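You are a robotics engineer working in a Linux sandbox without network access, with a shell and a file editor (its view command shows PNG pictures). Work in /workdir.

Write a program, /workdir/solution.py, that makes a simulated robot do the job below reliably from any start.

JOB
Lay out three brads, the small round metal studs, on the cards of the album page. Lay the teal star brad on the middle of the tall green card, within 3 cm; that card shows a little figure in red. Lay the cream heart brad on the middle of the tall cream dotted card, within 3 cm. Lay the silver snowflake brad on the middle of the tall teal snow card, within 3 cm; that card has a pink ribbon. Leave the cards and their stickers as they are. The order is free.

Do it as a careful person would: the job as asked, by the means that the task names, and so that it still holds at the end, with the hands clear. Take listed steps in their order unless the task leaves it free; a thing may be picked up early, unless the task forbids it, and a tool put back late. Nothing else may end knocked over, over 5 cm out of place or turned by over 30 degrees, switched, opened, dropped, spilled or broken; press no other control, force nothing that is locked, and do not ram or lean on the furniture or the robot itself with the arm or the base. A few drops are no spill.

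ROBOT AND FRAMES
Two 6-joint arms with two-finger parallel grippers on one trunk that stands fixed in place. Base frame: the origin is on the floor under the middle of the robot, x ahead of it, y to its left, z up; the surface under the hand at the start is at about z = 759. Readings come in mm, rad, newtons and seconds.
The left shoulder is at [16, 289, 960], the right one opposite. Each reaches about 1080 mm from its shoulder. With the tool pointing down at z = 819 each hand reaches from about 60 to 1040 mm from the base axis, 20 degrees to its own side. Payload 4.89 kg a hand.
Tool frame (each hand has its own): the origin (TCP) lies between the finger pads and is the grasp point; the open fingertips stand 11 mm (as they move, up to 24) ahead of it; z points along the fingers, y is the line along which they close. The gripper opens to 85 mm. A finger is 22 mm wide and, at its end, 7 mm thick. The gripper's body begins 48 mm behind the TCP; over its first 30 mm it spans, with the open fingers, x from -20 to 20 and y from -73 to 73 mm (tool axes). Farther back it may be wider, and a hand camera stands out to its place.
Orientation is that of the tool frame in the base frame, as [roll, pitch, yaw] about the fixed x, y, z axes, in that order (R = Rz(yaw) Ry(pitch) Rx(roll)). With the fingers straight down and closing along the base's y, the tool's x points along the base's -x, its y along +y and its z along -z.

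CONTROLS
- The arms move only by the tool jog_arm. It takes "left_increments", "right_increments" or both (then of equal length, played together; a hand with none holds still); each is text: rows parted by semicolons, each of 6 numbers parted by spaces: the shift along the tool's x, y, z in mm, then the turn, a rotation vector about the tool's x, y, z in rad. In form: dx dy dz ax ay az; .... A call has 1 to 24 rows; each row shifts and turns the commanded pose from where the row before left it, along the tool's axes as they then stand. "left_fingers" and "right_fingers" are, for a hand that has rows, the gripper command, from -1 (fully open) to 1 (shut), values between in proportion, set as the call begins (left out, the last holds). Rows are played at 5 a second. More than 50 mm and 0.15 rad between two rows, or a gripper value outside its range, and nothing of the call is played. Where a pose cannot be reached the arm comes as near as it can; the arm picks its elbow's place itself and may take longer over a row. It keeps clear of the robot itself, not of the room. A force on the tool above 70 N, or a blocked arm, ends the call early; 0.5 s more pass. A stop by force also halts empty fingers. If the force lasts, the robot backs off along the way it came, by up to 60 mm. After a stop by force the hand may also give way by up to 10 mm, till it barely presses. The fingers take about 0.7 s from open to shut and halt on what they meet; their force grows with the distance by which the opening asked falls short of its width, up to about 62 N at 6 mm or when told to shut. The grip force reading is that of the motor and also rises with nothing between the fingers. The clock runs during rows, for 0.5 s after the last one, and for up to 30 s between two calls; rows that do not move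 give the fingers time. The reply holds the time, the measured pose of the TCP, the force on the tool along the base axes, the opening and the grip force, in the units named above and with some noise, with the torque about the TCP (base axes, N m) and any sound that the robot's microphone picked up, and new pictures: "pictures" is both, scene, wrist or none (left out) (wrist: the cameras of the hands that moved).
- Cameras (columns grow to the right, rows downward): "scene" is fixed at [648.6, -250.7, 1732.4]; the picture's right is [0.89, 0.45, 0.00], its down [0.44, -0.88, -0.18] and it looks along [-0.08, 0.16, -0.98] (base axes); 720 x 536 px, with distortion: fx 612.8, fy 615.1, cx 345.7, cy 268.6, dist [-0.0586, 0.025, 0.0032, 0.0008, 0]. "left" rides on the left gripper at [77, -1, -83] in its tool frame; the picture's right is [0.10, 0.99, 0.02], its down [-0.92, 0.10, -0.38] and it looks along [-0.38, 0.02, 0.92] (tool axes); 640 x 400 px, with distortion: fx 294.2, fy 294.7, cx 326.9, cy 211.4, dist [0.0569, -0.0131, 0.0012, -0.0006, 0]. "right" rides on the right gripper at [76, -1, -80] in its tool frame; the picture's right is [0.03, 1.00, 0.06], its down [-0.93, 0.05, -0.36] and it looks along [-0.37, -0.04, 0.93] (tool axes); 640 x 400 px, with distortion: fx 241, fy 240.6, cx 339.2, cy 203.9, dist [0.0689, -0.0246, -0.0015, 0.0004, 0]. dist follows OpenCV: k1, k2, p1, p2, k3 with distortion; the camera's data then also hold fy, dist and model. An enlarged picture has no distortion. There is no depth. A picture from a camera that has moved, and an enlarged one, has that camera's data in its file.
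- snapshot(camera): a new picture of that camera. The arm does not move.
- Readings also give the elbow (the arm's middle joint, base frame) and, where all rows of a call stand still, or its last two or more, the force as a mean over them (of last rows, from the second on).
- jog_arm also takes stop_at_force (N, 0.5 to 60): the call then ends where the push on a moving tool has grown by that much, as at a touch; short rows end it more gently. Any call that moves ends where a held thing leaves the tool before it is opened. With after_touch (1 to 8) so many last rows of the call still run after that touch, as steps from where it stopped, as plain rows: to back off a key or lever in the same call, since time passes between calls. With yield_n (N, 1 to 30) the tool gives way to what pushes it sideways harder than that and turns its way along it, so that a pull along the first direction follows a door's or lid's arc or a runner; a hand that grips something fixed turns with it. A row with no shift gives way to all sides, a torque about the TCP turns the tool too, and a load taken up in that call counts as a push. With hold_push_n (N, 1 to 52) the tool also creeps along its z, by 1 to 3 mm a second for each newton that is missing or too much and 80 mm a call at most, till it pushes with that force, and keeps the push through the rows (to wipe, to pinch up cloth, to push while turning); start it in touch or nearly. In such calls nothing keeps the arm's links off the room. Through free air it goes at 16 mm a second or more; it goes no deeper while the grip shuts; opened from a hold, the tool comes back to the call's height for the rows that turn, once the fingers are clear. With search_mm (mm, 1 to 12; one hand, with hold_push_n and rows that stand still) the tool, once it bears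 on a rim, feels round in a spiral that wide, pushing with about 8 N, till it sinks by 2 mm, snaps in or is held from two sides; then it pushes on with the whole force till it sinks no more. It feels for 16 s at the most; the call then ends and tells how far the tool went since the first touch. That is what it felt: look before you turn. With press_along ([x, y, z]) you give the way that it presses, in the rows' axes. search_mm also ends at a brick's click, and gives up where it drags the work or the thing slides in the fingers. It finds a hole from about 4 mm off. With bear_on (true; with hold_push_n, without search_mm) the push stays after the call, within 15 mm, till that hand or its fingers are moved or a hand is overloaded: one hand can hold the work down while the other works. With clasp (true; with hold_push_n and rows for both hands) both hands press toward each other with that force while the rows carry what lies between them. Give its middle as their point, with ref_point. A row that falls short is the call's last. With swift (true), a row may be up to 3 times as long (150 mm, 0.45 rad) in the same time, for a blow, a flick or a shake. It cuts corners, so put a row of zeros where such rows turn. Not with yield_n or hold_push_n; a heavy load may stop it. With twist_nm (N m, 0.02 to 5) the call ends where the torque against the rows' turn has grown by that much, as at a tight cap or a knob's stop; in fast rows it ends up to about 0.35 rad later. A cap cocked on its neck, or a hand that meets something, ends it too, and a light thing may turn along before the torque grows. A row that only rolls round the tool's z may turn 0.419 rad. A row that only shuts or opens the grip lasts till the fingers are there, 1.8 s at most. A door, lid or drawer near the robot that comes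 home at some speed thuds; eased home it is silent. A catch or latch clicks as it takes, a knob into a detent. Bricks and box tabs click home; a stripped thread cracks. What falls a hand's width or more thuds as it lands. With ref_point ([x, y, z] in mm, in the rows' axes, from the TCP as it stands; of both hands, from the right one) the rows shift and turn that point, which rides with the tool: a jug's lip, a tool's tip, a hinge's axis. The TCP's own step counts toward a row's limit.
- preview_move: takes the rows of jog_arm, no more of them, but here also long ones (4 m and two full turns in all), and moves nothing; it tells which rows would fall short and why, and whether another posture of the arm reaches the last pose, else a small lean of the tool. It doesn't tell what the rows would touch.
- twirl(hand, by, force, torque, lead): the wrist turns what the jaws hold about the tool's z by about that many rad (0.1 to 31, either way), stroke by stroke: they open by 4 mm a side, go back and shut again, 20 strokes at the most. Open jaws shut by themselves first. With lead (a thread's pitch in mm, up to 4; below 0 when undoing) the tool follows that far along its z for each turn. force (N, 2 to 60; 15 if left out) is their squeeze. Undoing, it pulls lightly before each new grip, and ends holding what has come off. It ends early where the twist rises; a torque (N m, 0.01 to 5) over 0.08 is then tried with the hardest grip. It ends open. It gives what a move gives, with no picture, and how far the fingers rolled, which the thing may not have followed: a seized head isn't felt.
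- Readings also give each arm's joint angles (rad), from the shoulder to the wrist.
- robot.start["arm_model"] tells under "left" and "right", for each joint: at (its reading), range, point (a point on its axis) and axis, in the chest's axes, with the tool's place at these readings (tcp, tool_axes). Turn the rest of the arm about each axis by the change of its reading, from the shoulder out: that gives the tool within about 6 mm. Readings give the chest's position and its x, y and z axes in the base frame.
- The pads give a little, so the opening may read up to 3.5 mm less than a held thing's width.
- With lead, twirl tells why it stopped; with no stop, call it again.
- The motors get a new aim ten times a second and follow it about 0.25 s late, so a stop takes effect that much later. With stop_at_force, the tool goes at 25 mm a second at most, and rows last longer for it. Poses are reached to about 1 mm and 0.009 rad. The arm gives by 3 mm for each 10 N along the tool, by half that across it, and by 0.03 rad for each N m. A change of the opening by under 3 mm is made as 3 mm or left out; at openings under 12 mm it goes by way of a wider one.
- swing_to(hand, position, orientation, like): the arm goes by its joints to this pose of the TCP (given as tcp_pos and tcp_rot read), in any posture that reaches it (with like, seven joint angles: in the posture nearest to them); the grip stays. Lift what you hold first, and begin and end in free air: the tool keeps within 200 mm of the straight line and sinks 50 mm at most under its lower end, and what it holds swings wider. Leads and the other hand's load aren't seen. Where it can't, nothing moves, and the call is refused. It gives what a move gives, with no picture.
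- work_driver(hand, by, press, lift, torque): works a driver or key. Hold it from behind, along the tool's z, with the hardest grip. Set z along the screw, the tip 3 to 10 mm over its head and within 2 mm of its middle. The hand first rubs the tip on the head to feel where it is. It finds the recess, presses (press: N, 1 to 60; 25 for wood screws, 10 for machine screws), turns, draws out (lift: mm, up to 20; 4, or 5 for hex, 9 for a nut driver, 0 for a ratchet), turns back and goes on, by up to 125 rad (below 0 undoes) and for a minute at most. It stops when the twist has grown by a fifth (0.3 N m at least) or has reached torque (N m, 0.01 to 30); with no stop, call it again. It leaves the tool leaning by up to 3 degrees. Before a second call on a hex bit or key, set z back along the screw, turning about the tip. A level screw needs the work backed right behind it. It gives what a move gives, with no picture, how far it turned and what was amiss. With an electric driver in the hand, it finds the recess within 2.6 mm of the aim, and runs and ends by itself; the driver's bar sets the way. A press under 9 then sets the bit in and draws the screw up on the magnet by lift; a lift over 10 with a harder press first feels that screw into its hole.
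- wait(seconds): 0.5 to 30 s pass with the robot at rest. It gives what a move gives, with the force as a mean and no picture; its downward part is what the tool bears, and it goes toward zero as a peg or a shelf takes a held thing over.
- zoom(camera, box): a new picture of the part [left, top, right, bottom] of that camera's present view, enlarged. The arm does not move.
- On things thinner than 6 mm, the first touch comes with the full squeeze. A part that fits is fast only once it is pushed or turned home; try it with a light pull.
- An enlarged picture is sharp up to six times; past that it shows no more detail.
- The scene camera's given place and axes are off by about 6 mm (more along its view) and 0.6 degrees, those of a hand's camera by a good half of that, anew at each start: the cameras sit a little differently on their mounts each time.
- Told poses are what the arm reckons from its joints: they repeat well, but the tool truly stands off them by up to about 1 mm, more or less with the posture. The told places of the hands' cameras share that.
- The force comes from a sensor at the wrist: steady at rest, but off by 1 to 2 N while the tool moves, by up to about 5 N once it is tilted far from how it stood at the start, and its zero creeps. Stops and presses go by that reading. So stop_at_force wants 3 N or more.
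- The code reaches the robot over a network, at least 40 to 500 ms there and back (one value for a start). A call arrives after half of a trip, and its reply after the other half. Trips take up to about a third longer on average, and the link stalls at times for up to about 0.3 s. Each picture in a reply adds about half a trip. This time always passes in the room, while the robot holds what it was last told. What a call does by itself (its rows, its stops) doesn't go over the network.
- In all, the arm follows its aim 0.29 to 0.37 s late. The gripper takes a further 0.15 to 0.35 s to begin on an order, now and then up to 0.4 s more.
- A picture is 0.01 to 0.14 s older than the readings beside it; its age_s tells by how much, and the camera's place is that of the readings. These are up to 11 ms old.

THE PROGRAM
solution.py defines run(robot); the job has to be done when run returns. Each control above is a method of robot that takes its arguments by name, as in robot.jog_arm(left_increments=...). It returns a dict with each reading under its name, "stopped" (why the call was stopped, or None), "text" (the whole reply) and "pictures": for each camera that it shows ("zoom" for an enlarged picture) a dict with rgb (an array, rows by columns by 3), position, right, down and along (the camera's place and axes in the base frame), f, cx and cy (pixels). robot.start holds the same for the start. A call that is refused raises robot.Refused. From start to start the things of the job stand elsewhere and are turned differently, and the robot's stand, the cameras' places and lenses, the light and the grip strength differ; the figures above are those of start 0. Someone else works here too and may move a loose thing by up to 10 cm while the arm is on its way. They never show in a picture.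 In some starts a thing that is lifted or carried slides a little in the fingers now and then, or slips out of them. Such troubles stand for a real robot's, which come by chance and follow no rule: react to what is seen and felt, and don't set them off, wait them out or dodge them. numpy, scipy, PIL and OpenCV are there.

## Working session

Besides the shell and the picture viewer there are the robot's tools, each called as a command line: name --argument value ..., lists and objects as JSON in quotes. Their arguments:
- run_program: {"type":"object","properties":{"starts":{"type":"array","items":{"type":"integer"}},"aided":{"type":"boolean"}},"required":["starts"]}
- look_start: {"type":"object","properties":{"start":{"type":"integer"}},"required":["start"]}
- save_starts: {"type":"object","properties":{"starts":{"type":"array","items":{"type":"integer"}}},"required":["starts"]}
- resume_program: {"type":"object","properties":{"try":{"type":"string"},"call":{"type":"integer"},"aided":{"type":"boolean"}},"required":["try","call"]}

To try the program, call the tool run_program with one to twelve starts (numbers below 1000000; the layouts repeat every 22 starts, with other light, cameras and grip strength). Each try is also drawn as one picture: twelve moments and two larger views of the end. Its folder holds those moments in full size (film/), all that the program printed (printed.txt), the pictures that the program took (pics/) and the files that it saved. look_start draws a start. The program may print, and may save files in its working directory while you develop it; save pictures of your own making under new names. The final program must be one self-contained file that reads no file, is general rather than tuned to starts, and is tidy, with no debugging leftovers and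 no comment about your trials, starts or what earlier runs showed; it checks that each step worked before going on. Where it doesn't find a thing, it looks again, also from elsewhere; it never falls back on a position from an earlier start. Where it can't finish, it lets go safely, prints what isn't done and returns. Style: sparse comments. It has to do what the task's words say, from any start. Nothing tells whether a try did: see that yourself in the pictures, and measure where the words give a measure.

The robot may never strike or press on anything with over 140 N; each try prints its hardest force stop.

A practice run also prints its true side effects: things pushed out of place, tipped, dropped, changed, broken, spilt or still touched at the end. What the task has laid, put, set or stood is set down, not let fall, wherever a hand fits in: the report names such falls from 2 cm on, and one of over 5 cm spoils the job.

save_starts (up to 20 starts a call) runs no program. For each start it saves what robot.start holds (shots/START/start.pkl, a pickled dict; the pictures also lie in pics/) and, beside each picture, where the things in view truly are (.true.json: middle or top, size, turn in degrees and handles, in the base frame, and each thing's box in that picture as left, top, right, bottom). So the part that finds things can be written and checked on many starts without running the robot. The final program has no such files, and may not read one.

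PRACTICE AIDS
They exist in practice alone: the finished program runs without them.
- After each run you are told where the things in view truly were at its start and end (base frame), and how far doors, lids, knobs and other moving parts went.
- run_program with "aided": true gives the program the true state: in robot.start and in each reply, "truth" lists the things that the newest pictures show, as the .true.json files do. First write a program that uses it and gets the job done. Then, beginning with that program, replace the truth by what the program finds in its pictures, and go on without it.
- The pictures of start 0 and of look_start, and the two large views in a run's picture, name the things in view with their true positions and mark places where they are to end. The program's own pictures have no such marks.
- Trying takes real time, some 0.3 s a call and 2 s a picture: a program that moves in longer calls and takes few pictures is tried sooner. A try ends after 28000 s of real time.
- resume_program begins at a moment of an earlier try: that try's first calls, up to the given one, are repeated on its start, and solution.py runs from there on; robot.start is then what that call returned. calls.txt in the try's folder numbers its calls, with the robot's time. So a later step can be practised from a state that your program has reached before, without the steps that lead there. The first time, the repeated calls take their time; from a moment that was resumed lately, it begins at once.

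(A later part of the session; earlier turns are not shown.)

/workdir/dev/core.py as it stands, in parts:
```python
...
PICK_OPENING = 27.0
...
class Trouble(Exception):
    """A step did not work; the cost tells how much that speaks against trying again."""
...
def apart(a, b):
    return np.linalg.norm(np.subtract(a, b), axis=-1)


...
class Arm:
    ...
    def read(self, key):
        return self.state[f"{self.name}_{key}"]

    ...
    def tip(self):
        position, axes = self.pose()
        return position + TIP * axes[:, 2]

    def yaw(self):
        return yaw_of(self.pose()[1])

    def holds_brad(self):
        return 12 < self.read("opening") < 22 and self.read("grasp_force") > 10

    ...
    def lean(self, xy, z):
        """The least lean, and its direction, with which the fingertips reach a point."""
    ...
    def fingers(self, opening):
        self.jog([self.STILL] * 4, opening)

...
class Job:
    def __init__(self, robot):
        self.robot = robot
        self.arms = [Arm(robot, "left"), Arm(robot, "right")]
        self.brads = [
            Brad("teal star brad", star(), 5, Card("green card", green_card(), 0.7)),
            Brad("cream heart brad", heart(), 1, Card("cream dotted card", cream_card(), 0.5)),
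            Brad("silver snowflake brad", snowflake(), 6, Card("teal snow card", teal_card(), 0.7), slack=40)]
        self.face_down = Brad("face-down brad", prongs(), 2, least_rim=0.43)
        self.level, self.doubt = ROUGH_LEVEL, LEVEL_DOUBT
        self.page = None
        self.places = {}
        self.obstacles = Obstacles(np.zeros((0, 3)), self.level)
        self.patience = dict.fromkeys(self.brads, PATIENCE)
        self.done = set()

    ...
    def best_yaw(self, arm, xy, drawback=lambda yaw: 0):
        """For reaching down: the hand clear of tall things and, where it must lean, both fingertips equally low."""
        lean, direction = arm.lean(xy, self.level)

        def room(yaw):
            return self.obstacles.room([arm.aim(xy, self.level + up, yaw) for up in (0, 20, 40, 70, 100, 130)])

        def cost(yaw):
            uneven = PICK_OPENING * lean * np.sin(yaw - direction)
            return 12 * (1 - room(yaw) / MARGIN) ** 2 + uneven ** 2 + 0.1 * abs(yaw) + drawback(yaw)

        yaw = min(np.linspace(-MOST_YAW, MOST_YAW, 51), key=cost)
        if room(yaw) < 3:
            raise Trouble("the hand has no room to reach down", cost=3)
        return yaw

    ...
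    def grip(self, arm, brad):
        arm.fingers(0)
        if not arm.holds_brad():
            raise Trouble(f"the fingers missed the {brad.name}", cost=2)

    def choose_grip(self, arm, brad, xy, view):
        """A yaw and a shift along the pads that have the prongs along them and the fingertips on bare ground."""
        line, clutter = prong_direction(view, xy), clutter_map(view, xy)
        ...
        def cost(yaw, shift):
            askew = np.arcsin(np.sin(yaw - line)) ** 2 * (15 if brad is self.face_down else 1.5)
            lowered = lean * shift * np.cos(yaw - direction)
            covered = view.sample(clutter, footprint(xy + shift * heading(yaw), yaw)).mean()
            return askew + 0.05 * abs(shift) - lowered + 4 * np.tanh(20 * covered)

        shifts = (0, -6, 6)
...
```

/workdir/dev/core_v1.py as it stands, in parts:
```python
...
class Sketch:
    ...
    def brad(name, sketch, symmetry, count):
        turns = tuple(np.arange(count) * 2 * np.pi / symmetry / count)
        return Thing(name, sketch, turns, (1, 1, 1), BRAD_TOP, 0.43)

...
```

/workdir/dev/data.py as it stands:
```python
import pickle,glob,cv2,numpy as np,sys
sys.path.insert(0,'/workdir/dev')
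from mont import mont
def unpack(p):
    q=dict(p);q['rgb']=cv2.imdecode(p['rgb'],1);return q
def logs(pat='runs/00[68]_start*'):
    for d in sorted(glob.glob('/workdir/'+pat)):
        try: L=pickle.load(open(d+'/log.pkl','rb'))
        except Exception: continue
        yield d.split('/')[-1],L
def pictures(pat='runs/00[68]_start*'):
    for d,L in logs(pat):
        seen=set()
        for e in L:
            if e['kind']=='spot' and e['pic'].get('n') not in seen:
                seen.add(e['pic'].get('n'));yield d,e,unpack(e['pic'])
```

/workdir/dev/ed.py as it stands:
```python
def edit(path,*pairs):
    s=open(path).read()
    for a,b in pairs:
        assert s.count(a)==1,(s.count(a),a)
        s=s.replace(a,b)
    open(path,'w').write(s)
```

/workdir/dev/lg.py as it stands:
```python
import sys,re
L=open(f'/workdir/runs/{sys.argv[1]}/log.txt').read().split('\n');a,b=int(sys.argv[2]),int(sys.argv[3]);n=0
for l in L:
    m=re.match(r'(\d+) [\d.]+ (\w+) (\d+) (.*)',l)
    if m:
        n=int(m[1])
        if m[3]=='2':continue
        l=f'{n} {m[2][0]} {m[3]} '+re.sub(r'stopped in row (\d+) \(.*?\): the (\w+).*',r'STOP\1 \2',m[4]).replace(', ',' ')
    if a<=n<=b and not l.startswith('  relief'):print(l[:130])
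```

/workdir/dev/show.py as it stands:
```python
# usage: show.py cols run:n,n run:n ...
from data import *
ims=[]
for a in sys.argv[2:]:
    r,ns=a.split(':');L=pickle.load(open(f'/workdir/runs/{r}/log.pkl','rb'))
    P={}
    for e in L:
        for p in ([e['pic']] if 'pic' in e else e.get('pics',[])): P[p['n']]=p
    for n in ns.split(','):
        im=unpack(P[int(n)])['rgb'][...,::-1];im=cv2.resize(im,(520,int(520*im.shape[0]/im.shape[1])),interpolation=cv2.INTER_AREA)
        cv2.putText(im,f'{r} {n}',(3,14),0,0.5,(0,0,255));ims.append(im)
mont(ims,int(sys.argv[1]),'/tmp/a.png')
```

```bash
cd /workdir && cat runs/014_start7/printed.txt | cut -c1-200; grep -n "" runs/014_start7/log.txt | wc -l; ls runs/014_start7
```

```text
TROUBLE the teal star brad is not where it was
askew 90 star [549.0, 70.0, 780.0] 0 [90.0, 90.0] 17.7 []
TROUBLE the fingers missed the teal star brad
left hand: stopped in row 3 (left hand): the held thing left the tool; the commanded pose is now the measured one
TROUBLE the fingers missed the teal star brad
left hand: stopped in row 3 (left hand): the held thing left the tool; the commanded pose is now the measured one
askew 90 heart [554.0, 28.0, 780.0] 0 [90.0, 90.0] 16.1 []
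askew 60 heart [555.0, 28.0, 780.0] 1 [90.7, 90.4] 16.1 []
dropped 0 star [660.0, 119.0, 771.0] 0 [93.7, 95.0] 40.0 []
held star [660.0, 119.0, 788.0] 0 [93.7, 95.0] 17.7 []
dropped 1 star [661.0, 122.0, 771.0] 0 [93.7, 95.0] 40.0 []
held star [661.0, 122.0, 788.0] 0 [93.7, 95.0] 17.2 []
dropped 2 star [693.0, 109.0, 771.0] 5 [93.7, 95.0] 40.0 []
held star [693.0, 108.0, 788.0] 5 [93.7, 95.0] 17.2 []
dropped 3 star [666.0, 114.0, 771.0] 0 [93.7, 95.0] 39.6 []
held star [667.0, 114.0, 788.0] 0 [92.9, 95.0] 17.2 []
dropped 4 star [649.0, 102.0, 771.0] 0 [92.9, 95.0] 40.0 []
held star [649.0, 103.0, 788.0] 0 [92.9, 95.0] 17.2 []
dropped 5 star [669.0, 125.0, 771.0] 0 [92.9, 95.0] 39.6 []
dropped 0 heart [822.0, 120.0, 771.0] 0 [91.3, 90.4] 40.5 []
TROUBLE the cream heart brad is not where it was
    heart [822.0, 120.0, 771.0] 0 [91.3, 90.4] 27.1 []
held heart [823.0, 120.0, 788.0] 0 [91.3, 90.4] 16.1 []
dropped 2 heart [827.0, 120.0, 771.0] 0 [91.3, 90.4] 40.5 []
held heart [827.0, 119.0, 788.0] 0 [91.3, 90.4] 16.1 []
dropped 3 heart [824.0, 122.0, 771.0] 0 [91.3, 90.4] 40.5 []
held heart [825.0, 121.0, 788.0] 0 [91.3, 90.4] 16.1 []
dropped 4 heart [814.0, 115.0, 771.0] 0 [91.3, 90.4] 40.5 []
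held heart [815.0, 114.0, 788.0] 0 [91.3, 90.4] 16.1 []
dropped 5 heart [828.0, 130.0, 771.0] 0 [91.3, 90.4] 40.5 []
420
calls.txt
film
film.png
log.pkl
log.txt
pics
printed.txt
solution.py
```

```bash
cd /workdir && python dev/lg.py 014_start7 20 75 | cut -c1-150; grep -n "cream heart brad *$" runs/014_start7/log.txt
```

```text
20 l 24 [488.8 16.0 791.1] [-3.139 0.003 -1.995] [-0.6 0.6 -0.3] 26.9 0.0 STOP3 force
21 l 1 [489.0 15.9 791.9] [-3.139 0.003 -1.993] [-0.7 0.2 -1.2] 27.1 0.0 
  brads 22 left teal star brad
  brads 23 left teal star brad | snowflake 0.86 [532.8 -37. ] err [-1.2  5. ]
24 l 6 [489.0 16.3 966.7] [-3.139 0.003 -1.993] [-0.9 0.3 -1.5] 27.1 0.0 
25 l 10 [321.0 319.9 1046.1] [3.142 -0.005 3.138] [-0.4 -0.6 -0.8] 27.1 0.1 
  brads 26 scene None | snowflake 0.80 [548.8 -54.4] err [ 14.8 -12.4] | star 0.82 [562.  60.] err [ 15. -10.] | heart 0.85 [569.2
27 l 14 [562.0 60.4 966.2] [3.14 0.003 1.576] [-0.8 -0.5 -0.7] 27.1 0.2 
  brads 28 left teal star brad | heart 0.84 [556.4  24. ] err [ 2.4 -3. ] | star 0.85 [548.8  65.2] err [ 1.8 -4.8]
29 l 24 [562.1 60.6 966.2] [3.138 0.005 -1.704] [-0.5 1.4 -1.1] 27.1 0.1 
  brads 31 left teal star brad | star 0.90 [546.8  74.4] err [-0.2  4.4] | heart 0.97 [553.2  33.2] err [-0.8  6.2]
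  prong [547.8  69.8] 156 ERR [ 0.8 -0.2] 0
32 l 10 [548.2 69.6 809.9] [-3.14 -0.001 -1.988] [-1.0 0.4 -0.8] 27.1 0.0 
33 l 21 [548.9 69.4 791.0] [-3.14 -0.001 -1.988] [-0.2 -0.2 -0.4] 27.1 0.2 STOP12 force
34 l 12 [548.9 69.4 791.0] [-3.14 -0.001 -1.988] [-0.2 0.1 0.0] 27.1 0.0 STOP3 force
35 l 1 [548.7 69.3 792.5] [-3.14 -0.001 -1.988] [-0.3 -0.3 -1.0] 27.1 0.1 
  brads 36 left teal star brad | star 0.91 [548.2  73. ] err [1.2 3. ] | heart 0.97 [554.6  31.4] err [0.6 4.4]
37 l 4 [548.8 69.2 792.6] [-3.14 -0.001 -1.988] [-0.5 -0.3 -0.7] 17.7 40.1 
   TRUTH teal star brad [549.0, 70.0, 780.0] -24.0 0
38 l 1 [548.4 69.4 802.7] [-3.14 -0.001 -1.988] [-1.4 -0.4 -1.1] 17.7 40.2 
   TRUTH teal star brad [549.0, 70.0, 770.0] -24.0 0
40 l 21 [548.7 69.3 792.4] [-3.14 -0.001 -1.988] [-0.9 -0.8 0.7] 17.7 39.9 STOP8 force
41 l 16 [548.7 69.3 792.4] [-3.14 -0.001 -1.988] [-1.1 -0.6 1.0] 17.7 39.8 STOP3 force
42 l 1 [548.7 69.3 793.2] [-3.14 -0.001 -1.988] [-0.6 0.2 0.1] 17.7 39.4 
43 l 4 [548.8 69.3 793.1] [-3.14 -0.001 -1.988] [-0.7 0.3 0.1] 26.9 0.1 
44 l 6 [548.1 70.1 966.4] [-3.14 -0.001 -1.988] [0.7 1.0 -0.7] 26.9 0.0 
45 l 5 [548.3 72.4 965.6] [-3.14 -0.002 -1.569] [0.0 -0.4 -1.1] 26.9 0.1 
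  brads 46 left teal star brad | star 0.88 [548.2  74.2] err [-0.8  4.2] | heart 0.95 [553.4  33. ] err [-0.6  6. ]
47 l 24 [548.2 72.6 965.8] [3.14 -0.005 1.698] [-0.5 0.0 -0.8] 26.9 0.0 
  brads 49 left teal star brad | star 0.83 [550.2  64.6] err [ 1.2 -5.4]
  prong [549.2  69.4] 156 ERR [ 0.2 -0.6] 0
50 l 23 [553.2 72.6 808.4] [3.138 -0.005 -2.511] [-0.2 -0.1 -0.9] 26.9 0.0 
51 l 21 [553.2 72.5 792.6] [3.137 -0.004 -2.511] [0.1 0.1 0.7] 26.9 0.0 STOP11 force
52 l 13 [553.2 72.4 792.6] [3.137 -0.004 -2.511] [0.2 0.0 0.4] 26.9 0.0 STOP3 force
53 l 1 [553.1 72.3 793.8] [3.138 -0.005 -2.511] [-0.4 0.1 -0.6] 26.9 0.1 
  brads 54 left teal star brad | star 0.83 [549.2  70.6] err [0.2 0.6] | heart 0.95 [554.8  30.6] err [0.8 3.6]
   TRUTH teal star brad [547.0, 73.0, 770.0] -16.0 2
55 l 4 [553.8 72.4 795.9] [3.14 -0.005 -2.511] [-0.9 -0.3 3.3] 0.0 30.4 
56 l 6 [552.4 72.3 881.1] [-3.14 0.003 -2.511] [-1.4 0.6 -1.0] 0.0 31.7 STOP3 held
57 l 9 [549.2 70.8 967.3] [3.14 -0.002 -1.574] [-0.9 0.7 -1.0] 26.9 0.1 
  brads 58 left teal star brad | star 0.90 [546.4  76.2] err [-0.6  3.2] | heart 0.97 [553.2  32.6] err [-0.8  5.6]
59 l 24 [549.1 70.8 967.2] [3.138 0.0 1.698] [0.5 -0.2 -0.6] 26.9 0.0 
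  brads 61 left teal star brad | star 0.83 [548.4  67.8] err [ 1.4 -5.2]
  prong [547.4  72. ] 168 ERR [ 0.4 -1. ] 4
62 l 24 [551.5 76.8 810.7] [3.136 0.0 -2.304] [-0.5 -0.2 -0.5] 26.9 0.1 
63 l 1 [551.2 76.5 810.8] [3.136 0.0 -2.304] [-0.3 -0.1 -0.2] 26.9 0.1 
64 l 21 [551.1 76.6 792.5] [3.135 0.0 -2.304] [0.1 0.0 0.7] 26.9 0.1 STOP12 force
65 l 12 [551.1 76.5 792.5] [3.135 0.0 -2.304] [0.1 -0.2 0.9] 26.9 0.3 STOP3 force
66 l 1 [551.2 76.4 794.1] [3.136 0.0 -2.304] [0.2 0.0 -0.4] 26.9 0.1 
  brads 67 left teal star brad | star 0.86 [548.6  74.8] err [1.6 1.8] | heart 0.95 [554.6  31.2] err [0.6 4.2]
   TRUTH teal star brad [549.0, 71.0, 770.0] -21.0 0
68 l 4 [551.4 76.3 796.0] [3.136 0.0 -2.304] [-0.7 0.2 3.9] 0.0 29.3 
69 l 6 [551.4 76.5 871.9] [-3.142 0.002 -2.304] [-0.3 0.5 -0.6] 0.0 31.5 STOP3 held
70 l 6 [551.1 76.6 967.9] [-3.142 0.002 -2.304] [-0.6 0.7 -1.3] 0.0 32.2 
71 l 10 [319.6 319.8 1045.9] [-3.137 0.005 -3.14] [-0.2 0.5 -0.8] 0.0 32.3 
  card 72 scene cream dotted card 0.70 [846. 112.] err [ 21. -10.]
73 l 14 [570.1 13.0 966.0] [3.136 0.0 -1.571] [-0.5 0.1 -0.8] 26.9 0.0 
  brads 74 left cream heart brad | heart 0.92 [553.6  31.6] err [-0.4  4.6]
75 l 24 [570.1 13.1 968.1] [3.138 0.0 1.698] [-0.6 0.6 -1.0] 26.9 0.0 
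309:  brads 254 left cream heart brad
```

```bash
cd /workdir && python dev/lg.py 014_start7 243 262 | cut -c1-150; cd dev && python show.py 3 014_start7:54,67,36,254,255,264 2>&1 | tail -1
```

```text
244 l 4 [554.4 26.5 792.4] [3.141 -0.002 -2.083] [-1.0 0.2 -0.1] 16.1 39.5 
   TRUTH cream heart brad [555.0, 28.0, 788.0] -116.0 0
245 l 1 [554.5 26.5 809.9] [3.141 -0.002 -2.083] [-1.5 -0.5 -1.5] 16.1 39.7 
  route n 15 room 35 top 18 mid [699.  79. 809.]
   TRUTH cream heart brad [783.0, 107.0, 785.0] 117.0 1
246 l 24 [782.5 108.6 807.7] [-3.136 0.005 1.972] [-1.7 -0.6 -1.2] 16.1 40.0 
   TRUTH cream heart brad [816.0, 119.0, 785.0] 97.0 1
247 l 6 [816.5 121.2 807.7] [-3.14 0.004 1.637] [-1.1 0.3 -1.1] 16.1 40.3 
   TRUTH cream heart brad [822.0, 120.0, 771.0] 100.0 0
249 l 7 [876.3 121.5 807.5] [-3.14 0.004 1.637] [-1.2 -0.1 -1.3] 40.5 0.1 
250 l 3 [817.0 120.7 831.4] [-3.141 0.004 1.637] [-1.3 0.1 -0.8] 40.5 0.0 
251 l 6 [816.8 120.2 965.7] [-3.14 -0.003 1.637] [-1.7 0.5 -1.3] 40.5 0.0 
253 l 8 [556.4 30.4 965.2] [-3.141 0.0 1.576] [-0.6 -0.5 -0.7] 27.1 0.0 
  brads 254 left cream heart brad
  brads 255 left cream heart brad | snowflake 0.78 [535.4 -45.6] err [ 1.4 -3.6] | star 0.91 [669.  118.4] err [ 0.  -6.6]
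257 l 14 [321.1 320.0 1045.9] [3.141 0.005 -3.142] [-0.7 0.2 -1.2] 27.1 0.1 
  brads 258 scene None | snowflake 0.80 [548.8 -54.4] err [ 14.8 -12.4]
  brads 259 scene None | snowflake 0.79 [548.8 -54.4] err [ 14.8 -12.4]
  brads 260 scene None | star 0.91 [686.8 115.6] err [17.8 -9.4]
  brads 261 scene None
  brads 262 scene None
  brads 263 scene None
  brads 264 scene None
  brads 265 scene None | star 0.90 [686.8 115.6] err [17.8 -9.4] | heart 0.95 [844.4 109.6] err [ 22.4 -10.4]
```

```bash
cd /workdir/dev && python show.py 3 014_start7:54,67,36 2>&1 | tail -1
```

```text
(no output)
```

View /tmp/a.png

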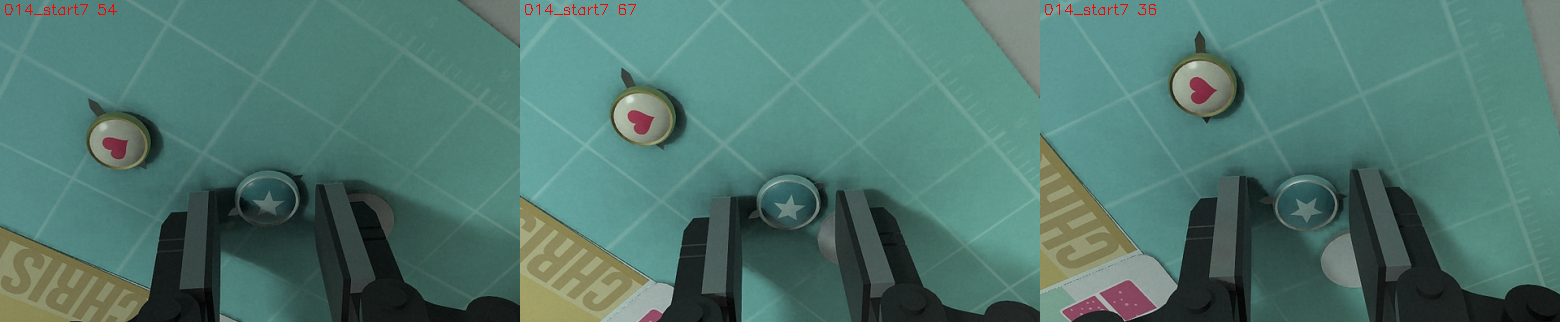

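```bash
cd /workdir/dev && cp core.py core_v3.py && python - <<'E'
from ed import edit
edit('core.py',
('''        if not arm.holds_brad():
            raise Trouble(f"the fingers missed the {brad.name}", cost=2)
''','''        if not arm.holds_brad():
            self.misses.append((arm.tip()[:2], arm.yaw()))
            arm.fingers(max(PICK_OPENING, arm.read("opening") + 8))
            raise Trouble(f"the fingers missed the {brad.name}", cost=2)
'''),
('''        lean, direction = arm.lean(xy, self.level)

        def cost(yaw, shift):
''','''        lean, direction = arm.lean(xy, self.level)
        missed = np.array([yaw for place, yaw in self.misses if apart(place, xy) < 20])

        def cost(yaw, shift):
'''),
('''            return askew + 0.05 * abs(shift) - lowered + 4 * np.tanh(20 * covered)
''','''            tried = (np.cos(yaw - missed) ** 8).sum()
            return askew + 0.05 * abs(shift) - lowered + 4 * np.tanh(20 * covered) + 3 * tried
'''),
('''        self.places = {}
''','''        self.places = {}
        self.misses = []
'''))
E
cd .. && cat dev/core.py dev/tail.py > solution.py && python -c "import solution"
```

```text
(no output)
```

run_program --starts '[6,10,17,21]' --aided true

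```text
start 6: the program ran to its end; ended at 277 s after 145 calls; force stops 0; side effects: none; picture: runs/015_start6/film.png
truly, at the start (base frame, mm): teal star brad middle [599.0, -209.0, 773.0], turned 67.0 degrees; green mouse card middle [742.0, 32.0, 771.0], turned -92.0 degrees; cream heart brad middle [617.0, -104.0, 773.0], turned -51.0 degrees; cream dotted card middle [898.0, 34.0, 771.0], turned -92.0 degrees; silver snowflake brad middle [615.0, -162.0, 773.0], turned -9.0 degrees; teal snow card middle [898.0, -175.0, 771.0], turned -92.0 degrees; white paint cap middle [681.0, -417.0, 850.0], turned -111.0 degrees; dark grey cap middle [786.0, -327.0, 852.0], turned -92.0 degrees; green paint bottle middle [681.0, -417.0, 811.0], turned -111.0 degrees; red tip cap middle [749.0, -155.0, 893.0], turned -92.0 degrees; grey paint bottle middle [786.0, -327.0, 813.0], turned -92.0 degrees; zigzag border cutout middle [706.0, -292.0, 771.0], turned -92.0 degrees; frosted snowflake middle [672.0, -246.0, 770.0], turned -92.0 degrees; white paper label middle [750.0, -316.0, 771.0], turned -92.0 degrees; large backing scrap middle [730.0, -268.0, 770.0], turned -92.0 degrees; blue bell cutout middle [736.0, -272.0, 771.0], turned -92.0 degrees
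truly, at the end (base frame, mm): teal star brad middle [740.0, 34.0, 774.0], turned 2.0 degrees; green mouse card middle [742.0, 32.0, 771.0], turned -92.0 degrees; cream heart brad middle [900.0, 34.0, 774.0], turned -15.0 degrees; cream dotted card middle [898.0, 33.0, 771.0], turned -92.0 degrees; silver snowflake brad middle [897.0, -167.0, 774.0], turned -2.0 degrees; teal snow card middle [898.0, -175.0, 771.0], turned -92.0 degrees; inner red case latch middle [623.0, 364.0, 791.0], turned to -0.0 degrees (shut 0.0, open 80.0); white paint cap middle [681.0, -417.0, 850.0], turned -111.0 degrees; circle punch lever middle [625.0, -554.0, 828.0], turned to -15.0 degrees (shut -15.0, open 1.0); green paint bottle middle [681.0, -417.0, 811.0], turned -111.0 degrees
truly, parts that move: inner red case latch turns from 0 (shut) to 80 (open) degrees: -0 at the start, -0 to -0 on the way, -0 at the end; circle punch lever turns from -15 (shut) to 1 (open) degrees: -15 at the start, -15 to -15 on the way, -15 at the end; circle punch ram slides from -14 (shut) to 2 (open) mm: -13.6 at the start, -13.6 to -13.6 on the way, -13.6 at the end; teal star brad long prong turns from 0 (shut) to 90 (open) degrees: 90 at the start, 90 to 90.9 on the way, 90.9 at the end; silver snowflake brad long prong turns from 0 (shut) to 90 (open) degrees: 90 at the start, 90 to 90.1 on the way, 90.1 at the end; cream heart brad long prong turns from 0 (shut) to 90 (open) degrees: 90 at the start, 90 to 90 on the way, 90 at the end; cream heart brad short prong turns from 0 (shut) to 90 (open) degrees: 90 at the start, 90 to 92.9 on the way, 92.9 at the end; teal star brad short prong turns from 0 (shut) to 90 (open) degrees: 90 at the start, 90 to 90.1 on the way, 90.1 at the end
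teal star brad: the hand felt no surface
silver snowflake brad: stopped in row 8 (right hand): the held thing left the tool; the commanded pose is now the measured one
The teal star brad lies on the middle of the green card.
The cream heart brad lies on the middle of the cream dotted card.
The silver snowflake brad lies on the middle of the teal snow card.

start 10: the program ran to its end; ended at 671 s after 371 calls; force stops 0; side effects: none; picture: runs/015_start10/film.png
truly, at the start (base frame, mm): teal star brad middle [649.0, -4.0, 755.0], turned 72.0 degrees; green mouse card middle [725.0, 142.0, 753.0], turned -83.0 degrees; cream heart brad middle [606.0, 21.0, 755.0], turned 150.0 degrees; cream dotted card middle [879.0, 168.0, 753.0], turned -83.0 degrees; silver snowflake brad middle [598.0, -140.0, 755.0], turned -24.0 degrees; teal snow card middle [912.0, -37.0, 753.0], turned -83.0 degrees; small frosted pot middle [700.0, 302.0, 765.0], turned -83.0 degrees; tiny holly cutout middle [708.0, 272.0, 753.0], turned -83.0 degrees; white backing sliver middle [729.0, 259.0, 753.0], turned -83.0 degrees; white backing sliver middle [715.0, 246.0, 753.0], turned -83.0 degrees; white backing sliver middle [755.0, 261.0, 753.0], turned -83.0 degrees; white backing sliver middle [765.0, 260.0, 753.0], turned -83.0 degrees; gingham paper scrap middle [738.0, 330.0, 753.0], turned -83.0 degrees; scalloped sticker middle [774.0, 183.0, 754.0], turned -83.0 degrees; tiny holly cutout middle [700.0, 359.0, 751.0], turned -83.0 degrees; masking tape roll middle [608.0, 237.0, 762.0], turned -83.0 degrees
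truly, at the end (base frame, mm): teal star brad middle [649.0, -4.0, 755.0], turned 72.0 degrees; green mouse card middle [726.0, 142.0, 753.0], turned -83.0 degrees; cream heart brad middle [606.0, 21.0, 755.0], turned 150.0 degrees; cream dotted card middle [880.0, 169.0, 753.0], turned -83.0 degrees; silver snowflake brad middle [913.0, -40.0, 756.0], turned 18.0 degrees; teal snow card middle [912.0, -37.0, 753.0], turned -83.0 degrees; inner red case latch middle [547.0, 445.0, 775.0], turned to -0.0 degrees (shut 0.0, open 80.0); white paint cap middle [644.0, -335.0, 833.0], turned -55.0 degrees; masking tape roll middle [608.0, 237.0, 762.0], turned -83.0 degrees; green paint bottle middle [644.0, -335.0, 793.0], turned -55.0 degrees; circle punch lever middle [690.0, -395.0, 811.0], turned to -15.0 degrees (shut -15.0, open 1.0)
truly, parts that move: circle punch lever turns from -15 (shut) to 1 (open) degrees: -15 at the start, -15 to -15 on the way, -15 at the end; inner red case latch turns from 0 (shut) to 80 (open) degrees: -0 at the start, -0 to -0 on the way, -0 at the end; cream heart brad long prong turns from 0 (shut) to 90 (open) degrees: 90 at the start, 90 to 90 on the way, 90 at the end; cream heart brad short prong turns from 0 (shut) to 90 (open) degrees: 90 at the start, 90 to 90 on the way, 90 at the end; teal star brad long prong turns from 0 (shut) to 90 (open) degrees: 90 at the start, 90 to 90 on the way, 90 at the end; teal star brad short prong turns from 0 (shut) to 90 (open) degrees: 90 at the start, 90 to 90 on the way, 90 at the end; silver snowflake brad long prong turns from 0 (shut) to 90 (open) degrees: 90 at the start, 90 to 90 on the way, 90 at the end; silver snowflake brad short prong turns from 0 (shut) to 90 (open) degrees: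 90 at the start, 90 to 95 on the way, 95 at the end
teal star brad: the hand felt no surface
teal star brad: the hand felt no surface
teal star brad: the hand felt no surface
teal star brad: the hand felt no surface
teal star brad: the hand felt no surface
teal star brad: the hand felt no surface
teal star brad: the hand felt no surface
teal star brad: the hand felt no surface
teal star brad: the hand felt no surface
teal star brad: the hand felt no surface
cream heart brad: the hand felt no surface
cream heart brad: the hand felt no surface
cream heart brad: the hand felt no surface
cream heart brad: the hand felt no surface
cream heart brad: the hand felt no surface
cream heart brad: the hand felt no surface
cream heart brad: the hand felt no surface
cream heart brad: the hand felt no surface
cream heart brad: the hand felt no surface
cream heart brad: the hand felt no surface
silver snowflake brad: the silver snowflake brad is not where it was
Not done: the teal star brad was not seen lying on the middle of the green card.
Not done: the cream heart brad was not seen lying on the middle of the cream dotted card.
The silver snowflake brad lies on the middle of the teal snow card.

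start 17: the program ran to its end; ended at 944 s after 444 calls; force stops 1, the hardest at 70 N; side effects: none; picture: runs/015_start17/film.png
truly, at the start (base frame, mm): teal star brad middle [535.0, -146.0, 757.0], turned -44.0 degrees; green mouse card middle [672.0, 135.0, 755.0], turned -91.0 degrees; cream heart brad middle [506.0, 2.0, 757.0], turned 105.0 degrees; cream dotted card middle [828.0, 141.0, 755.0], turned -91.0 degrees; silver snowflake brad middle [563.0, -100.0, 757.0], turned -56.0 degrees; teal snow card middle [832.0, -67.0, 755.0], turned -91.0 degrees; white paint cap middle [561.0, -302.0, 834.0], turned -64.0 degrees; dark grey cap middle [724.0, -223.0, 836.0], turned -91.0 degrees; green paint bottle middle [561.0, -302.0, 795.0], turned -64.0 degrees; grey paint bottle middle [724.0, -223.0, 797.0], turned -91.0 degrees; zigzag border cutout middle [643.0, -189.0, 755.0], turned -91.0 degrees; red tip cap middle [684.0, -52.0, 877.0], turned -91.0 degrees; frosted snowflake middle [608.0, -144.0, 754.0], turned -91.0 degrees; white paper label middle [688.0, -213.0, 754.0], turned -91.0 degrees; large backing scrap middle [667.0, -165.0, 754.0], turned -91.0 degrees; blue bell cutout middle [673.0, -168.0, 755.0], turned -91.0 degrees
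truly, at the end (base frame, mm): teal star brad middle [549.0, -140.0, 757.0], turned -43.0 degrees; green mouse card middle [688.0, 145.0, 755.0], turned -90.0 degrees; cream heart brad middle [518.0, 8.0, 757.0], turned 105.0 degrees; cream dotted card middle [843.0, 151.0, 755.0], turned -91.0 degrees; silver snowflake brad middle [663.0, -65.0, 758.0], turned -66.0 degrees; teal snow card middle [847.0, -58.0, 755.0], turned -92.0 degrees; white paint cap middle [561.0, -302.0, 834.0], turned -64.0 degrees; green paint bottle middle [561.0, -302.0, 795.0], turned -64.0 degrees; circle punch lever middle [570.0, -448.0, 812.0], turned to -15.0 degrees (shut -15.0, open 1.0); circle punch ram middle [569.0, -448.0, 790.0], slid to -13.6 (shut -14.0, open 2.0); inner red case latch middle [541.0, 463.0, 775.0], turned to -0.0 degrees (shut 0.0, open 80.0); yellow circle punch middle [570.0, -447.0, 778.0], turned -41.0 degrees; masking tape roll middle [587.0, 256.0, 764.0], turned -90.0 degrees; white foam dot middle [558.0, 125.0, 755.0], turned -90.0 degrees; tiny holly cutout middle [631.0, 357.0, 752.0], turned -54.0 degrees
truly, parts that move: circle punch lever turns from -15 (shut) to 1 (open) degrees: -15 at the start, -15 to -15 on the way, -15 at the end; inner red case latch turns from 0 (shut) to 80 (open) degrees: -0 at the start, -0 to -0 on the way, -0 at the end; circle punch ram slides from -14 (shut) to 2 (open) mm: -13.6 at the start, -13.6 to -13.6 on the way, -13.6 at the end; teal star brad long prong turns from 0 (shut) to 90 (open) degrees: 90 at the start, 90 to 90 on the way, 90 at the end; silver snowflake brad long prong turns from 0 (shut) to 90 (open) degrees: 90 at the start, 90 to 94.9 on the way, 94.3 at the end; teal star brad short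 prong turns from 0 (shut) to 90 (open) degrees: 90 at the start, 90 to 90 on the way, 90 at the end; cream heart brad short prong turns from 0 (shut) to 90 (open) degrees: 90 at the start, 90 to 90 on the way, 90 at the end; cream heart brad long prong turns from 0 (shut) to 90 (open) degrees: 90 at the start, 90 to 90 on the way, 90 at the end
teal star brad: the hand felt no surface
teal star brad: the hand felt no surface
teal star brad: the hand felt no surface
teal star brad: the hand felt no surface
teal star brad: the hand felt no surface
teal star brad: the hand felt no surface
teal star brad: the hand felt no surface
teal star brad: the hand felt no surface
teal star brad: the hand felt no surface
teal star brad: the hand felt no surface
cream heart brad: the hand felt no surface
cream heart brad: the hand felt no surface
cream heart brad: the hand felt no surface
cream heart brad: the hand felt no surface
cream heart brad: the hand felt no surface
cream heart brad: the hand felt no surface
cream heart brad: the hand felt no surface
cream heart brad: the hand felt no surface
cream heart brad: the hand felt no surface
cream heart brad: the hand felt no surface
silver snowflake brad: the fingers missed the silver snowflake brad
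silver snowflake brad: stopped in row 7 (right hand): the held thing left the tool; the commanded pose is now the measured one
silver snowflake brad: the fingers missed the silver snowflake brad
silver snowflake brad: the fingers missed the silver snowflake brad
silver snowflake brad: the silver snowflake brad has moved
silver snowflake brad: the hand has no room to reach down
Not done: the teal star brad was not seen lying on the middle of the green card.
Not done: the cream heart brad was not seen lying on the middle of the cream dotted card.
Not done: the silver snowflake brad was not seen lying on the middle of the teal snow card.

start 21: the program ran to its end; ended at 358 s after 195 calls; force stops 0; side effects: none; picture: runs/015_start21/film.png
truly, at the start (base frame, mm): teal star brad middle [661.0, -186.0, 773.0], turned -91.0 degrees; green mouse card middle [728.0, 143.0, 771.0], turned -84.0 degrees; cream heart brad middle [560.0, 47.0, 773.0], turned 22.0 degrees; cream dotted card middle [883.0, 168.0, 771.0], turned -84.0 degrees; silver snowflake brad middle [596.0, -200.0, 773.0], turned -136.0 degrees; teal snow card middle [913.0, -38.0, 771.0], turned -84.0 degrees; white paint cap middle [653.0, -310.0, 850.0], turned -72.0 degrees; green paint bottle middle [653.0, -310.0, 811.0], turned -72.0 degrees; circle punch lever middle [703.0, -443.0, 828.0], turned to -15.0 degrees (shut -15.0, open 1.0); dark grey cap middle [825.0, -206.0, 852.0], turned -84.0 degrees; masking tape roll middle [612.0, 240.0, 780.0], turned -84.0 degrees; eraser middle [755.0, -328.0, 774.0], turned 11.0 degrees; small frosted pot middle [705.0, 304.0, 783.0], turned -84.0 degrees; circle punch ram middle [704.0, -444.0, 806.0], slid to -13.6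 (shut -14.0, open 2.0); tiny holly cutout middle [648.0, 354.0, 769.0], turned -36.0 degrees; yellow circle punch middle [702.0, -442.0, 795.0], turned 37.0 degrees
truly, at the end (base frame, mm): teal star brad middle [730.0, 143.0, 774.0], turned -179.0 degrees; green mouse card middle [728.0, 143.0, 771.0], turned -84.0 degrees; cream heart brad middle [884.0, 166.0, 774.0], turned 179.0 degrees; cream dotted card middle [883.0, 168.0, 771.0], turned -84.0 degrees; silver snowflake brad middle [916.0, -37.0, 774.0], turned 51.0 degrees; teal snow card middle [913.0, -38.0, 771.0], turned -84.0 degrees; inner red case latch middle [557.0, 451.0, 792.0], turned to -0.0 degrees (shut 0.0, open 80.0); white paint cap middle [653.0, -310.0, 850.0], turned -72.0 degrees; masking tape roll middle [612.0, 240.0, 780.0], turned -84.0 degrees; green paint bottle middle [653.0, -310.0, 811.0], turned -72.0 degrees; tiny holly cutout middle [648.0, 354.0, 769.0], turned -36.0 degrees; white foam dot middle [605.0, 110.0, 771.0], turned -84.0 degrees
truly, parts that move: circle punch lever turns from -15 (shut) to 1 (open) degrees: -15 at the start, -15 to -15 on the way, -15 at the end; circle punch ram slides from -14 (shut) to 2 (open) mm: -13.6 at the start, -13.6 to -13.6 on the way, -13.6 at the end; inner red case latch turns from 0 (shut) to 80 (open) degrees: -0 at the start, -0 to -0 on the way, -0 at the end; silver snowflake brad short prong turns from 0 (shut) to 90 (open) degrees: 90 at the start, 90 to 95 on the way, 95 at the end; teal star brad long prong turns from 0 (shut) to 90 (open) degrees: 90 at the start, 90 to 90.4 on the way, 90.4 at the end; teal star brad short prong turns from 0 (shut) to 90 (open) degrees: 90 at the start, 90 to 90.4 on the way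, 90.4 at the end; silver snowflake brad long prong turns from 0 (shut) to 90 (open) degrees: 90 at the start, 90 to 90 on the way, 90 at the end; cream heart brad short prong turns from 0 (shut) to 90 (open) degrees: 90 at the start, 90 to 90.1 on the way, 90.1 at the end
teal star brad: stopped in row 9 (left hand): the held thing left the tool; the commanded pose is now the measured one
cream heart brad: stopped in row 15 (left hand): the held thing left the tool; the commanded pose is now the measured one
silver snowflake brad: stopped in row 14 (right hand): the held thing left the tool; the commanded pose is now the measured one
silver snowflake brad: stopped in row 4 (right hand): the held thing left the tool; the commanded pose is now the measured one
The teal star brad lies on the middle of the green card.
The cream heart brad lies on the middle of the cream dotted card.
The silver snowflake brad lies on the middle of the teal snow card.
```

```bash
cd /workdir && sed -n 14,40p runs/015_start10/log.txt | cut -c1-190; echo; sed -n 14,34p runs/015_start17/log.txt | cut -c1-190; echo; sed -n 14,30p runs/015_start6/log.txt | cut -c1-190
```

```text
  yaw 0.00 room 35 lean 0.00
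14 23.6 left 14 [647.2, -15.0, 959.3] [-3.135, 0.0, -1.569] [-0.2, -0.8, 0.3] 27.2 0.0 
  brads 15 left teal star brad | heart 0.95 [604.8  17. ] err [-1.2 -4. ] | star 0.96 [647.2  -8.2] err [-1.8 -4.2]
16 29.3 left 24 [646.8, -15.1, 958.9] [-3.138, 0.004, 1.695] [0.4, -1.2, 0.7] 27.2 0.1 
17 30.4 left 2 [646.8, -15.1, 958.9] [-3.138, 0.004, 1.569] [-0.7, -0.6, 0.2] 27.2 0.0 
  brads 18 left teal star brad | star 0.78 [650.8  -1. ] err [1.8 3. ] | heart 0.96 [608.   24.2] err [2.  3.2]
  prong [649.   -4.6] 72 ERR [ 0.  -0.6] 0
  yaw 0.97 room 35 lean 0.00
  grip 55 shift -6
19 36.2 left 24 [646.1, -8.8, 851.1] [3.138, 0.005, -2.173] [-0.2, -0.1, 0.1] 27.2 0.1 
20 37.3 left 2 [645.6, -8.7, 823.9] [3.138, 0.005, -2.173] [-0.6, -0.3, 0.1] 27.2 0.0 
21 42.8 left 24 [646.0, -8.4, 776.2] [3.14, 0.005, -2.173] [-0.7, -0.4, 0.7] 27.2 0.0 
22 44.7 left 6 [645.9, -8.8, 958.8] [-3.14, -0.002, -2.173] [-0.2, -0.9, -0.2] 27.2 0.1 
23 47.2 left 9 [594.5, 22.4, 1120.5] [3.14, 0.201, 3.14] [0.6, -0.6, -0.3] 84.8 0.0 
25 48.3 left 2 [593.4, 56.5, 1119.8] [-3.141, 0.201, -3.141] [0.1, -0.8, 1.0] 84.8 0.0 
27 49.5 left 2 [594.6, 92.8, 1120.1] [3.14, 0.201, -3.141] [0.3, -0.5, -0.8] 84.8 0.1 
  relief 760.7 4001 125.67076613655483
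  card 29 left green card 0.92 [720. 143.] err [-5.  1.]
  yaw 0.00 room 35 lean 0.00
30 53.9 left 14 [647.9, -5.2, 958.6] [3.136, 0.002, -1.569] [-0.9, -0.8, 0.1] 26.8 0.2 
  brads 31 left teal star brad | star 0.95 [647.4  -8.6] err [-1.6 -4.6] | heart 0.96 [604.6  16.6] err [-1.4 -4.4]
32 59.6 left 24 [648.6, -5.1, 959.1] [3.141, 0.003, 1.696] [0.2, -0.8, 0.0] 26.8 0.1 
33 60.7 left 2 [648.6, -5.1, 959.1] [3.14, 0.004, 1.572] [-0.2, -0.2, 0.1] 26.8 0.0 
  brads 34 left teal star brad | star 0.76 [ 6.506e+02 -6.000e-01] err [1.6 3.4] | heart 0.96 [607.8  24.6] err [1.8 3.6]
  prong [649.   -4.6] 72 ERR [ 0.  -0.6] 0
  yaw 0.88 room 35 lean 0.00
  grip 50 shift -6

  card 14 left green card 0.92 [671. 135.] err [-1.  0.]
  yaw 0.00 room 35 lean 0.00
15 27.9 left 14 [544.0, -149.2, 958.3] [3.138, 0.005, -1.571] [0.4, 0.6, 0.5] 27.6 0.1 
  brads 16 left teal star brad | star 0.97 [ 537.4 -146.2] err [ 2.4 -0.2]
17 34.2 left 24 [546.3, -150.1, 961.1] [3.141, 0.0, 1.691] [-0.3, -0.1, 0.6] 27.6 0.0 
18 35.7 left 2 [546.4, -150.1, 961.0] [-3.141, 0.0, 1.567] [0.9, -0.1, 0.4] 27.6 0.1 
  brads 19 left teal star brad | star 0.74 [ 533.8 -145.8] err [-1.2  0.2]
  prong [ 535.6 -146. ] 135 ERR [0.6 0. ] -1
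  yaw -0.79 room 35 lean 0.00
  grip 135 shift 0
20 39.8 left 13 [535.8, -146.4, 824.4] [3.141, 0.0, 2.348] [0.6, -0.4, 0.8] 27.6 0.2 
21 45.7 left 24 [535.9, -146.4, 777.8] [3.141, 0.0, 2.348] [-0.5, 0.4, 3.8] 27.6 0.0 
22 47.9 left 6 [535.4, -145.9, 958.6] [3.141, 0.0, 2.348] [0.5, 0.2, 0.6] 27.6 0.0 
23 50.5 left 8 [542.8, -5.7, 1120.9] [-3.142, 0.2, -3.14] [0.6, -0.7, -0.4] 84.8 0.0 
25 52.4 left 2 [542.7, 28.7, 1120.8] [-3.142, 0.2, -3.141] [0.5, -1.1, -0.2] 84.8 0.1 
27 54.3 left 2 [543.2, 63.9, 1121.8] [-3.142, 0.2, -3.141] [0.4, -0.8, -0.3] 84.8 0.2 
  relief 763.4 3858 131.5745757259773
  card 29 left green card 0.92 [671. 135.] err [-1.  0.]
  yaw 0.00 room 35 lean 0.00
30 59.7 left 14 [535.7, -146.1, 961.7] [3.14, -0.004, -1.568] [0.7, 0.5, 1.2] 27.2 0.1 
  brads 31 left teal star brad | star 0.94 [ 537.2 -146.8] err [ 2.2 -0.8]

13 23.9 left 14 [600.9, -221.9, 975.3] [3.14, 0.004, -1.574] [-0.1, 0.1, 0.3] 27.4 0.0 
  brads 14 left teal star brad | star 0.93 [ 597.4 -210.6] err [-1.6 -1.6]
15 29.9 left 24 [601.1, -222.0, 975.9] [3.135, 0.007, 1.7] [0.3, 0.0, -0.1] 27.4 0.1 
16 31.2 left 2 [601.2, -222.0, 975.7] [3.136, 0.007, 1.576] [0.4, 0.3, 0.0] 27.4 0.0 
  brads 17 left teal star brad | star 0.78 [ 598.2 -209. ] err [-0.8  0. ]
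  prong [ 597.8 -209.8] 66 ERR [-1.2 -0.8] -1
  yaw 1.14 room 35 lean 0.00
  grip 66 shift 0
18 37.3 left 24 [597.2, -209.7, 894.4] [3.14, 0.003, -2.004] [0.0, -0.2, 0.1] 27.4 0.0 
19 38.8 left 3 [597.1, -209.1, 840.2] [3.14, 0.003, -2.004] [-0.2, 0.3, 0.3] 27.4 0.0 
20 44.4 left 24 [597.2, -209.0, 793.6] [3.14, 0.002, -2.004] [-0.4, -0.8, 2.3] 27.4 0.3 
21 46.4 left 6 [597.2, -209.0, 973.9] [3.14, 0.003, -2.004] [0.1, -0.1, -0.3] 27.4 0.1 
22 49.3 left 10 [604.8, -119.3, 1136.1] [-3.138, 0.203, -3.14] [0.0, 0.0, -0.2] 85.1 0.0 
24 51.0 left 2 [604.9, -85.4, 1137.0] [3.14, 0.196, -3.142] [-0.4, -0.3, -0.4] 85.1 0.1 
26 52.5 left 2 [605.0, -49.4, 1136.4] [-3.134, 0.204, -3.14] [0.0, -0.3, 0.4] 85.1 0.0 
  relief 776.6 3933 129.68216902845023
  card 28 left green card 0.88 [739.  33.] err [-3.  1.]
```

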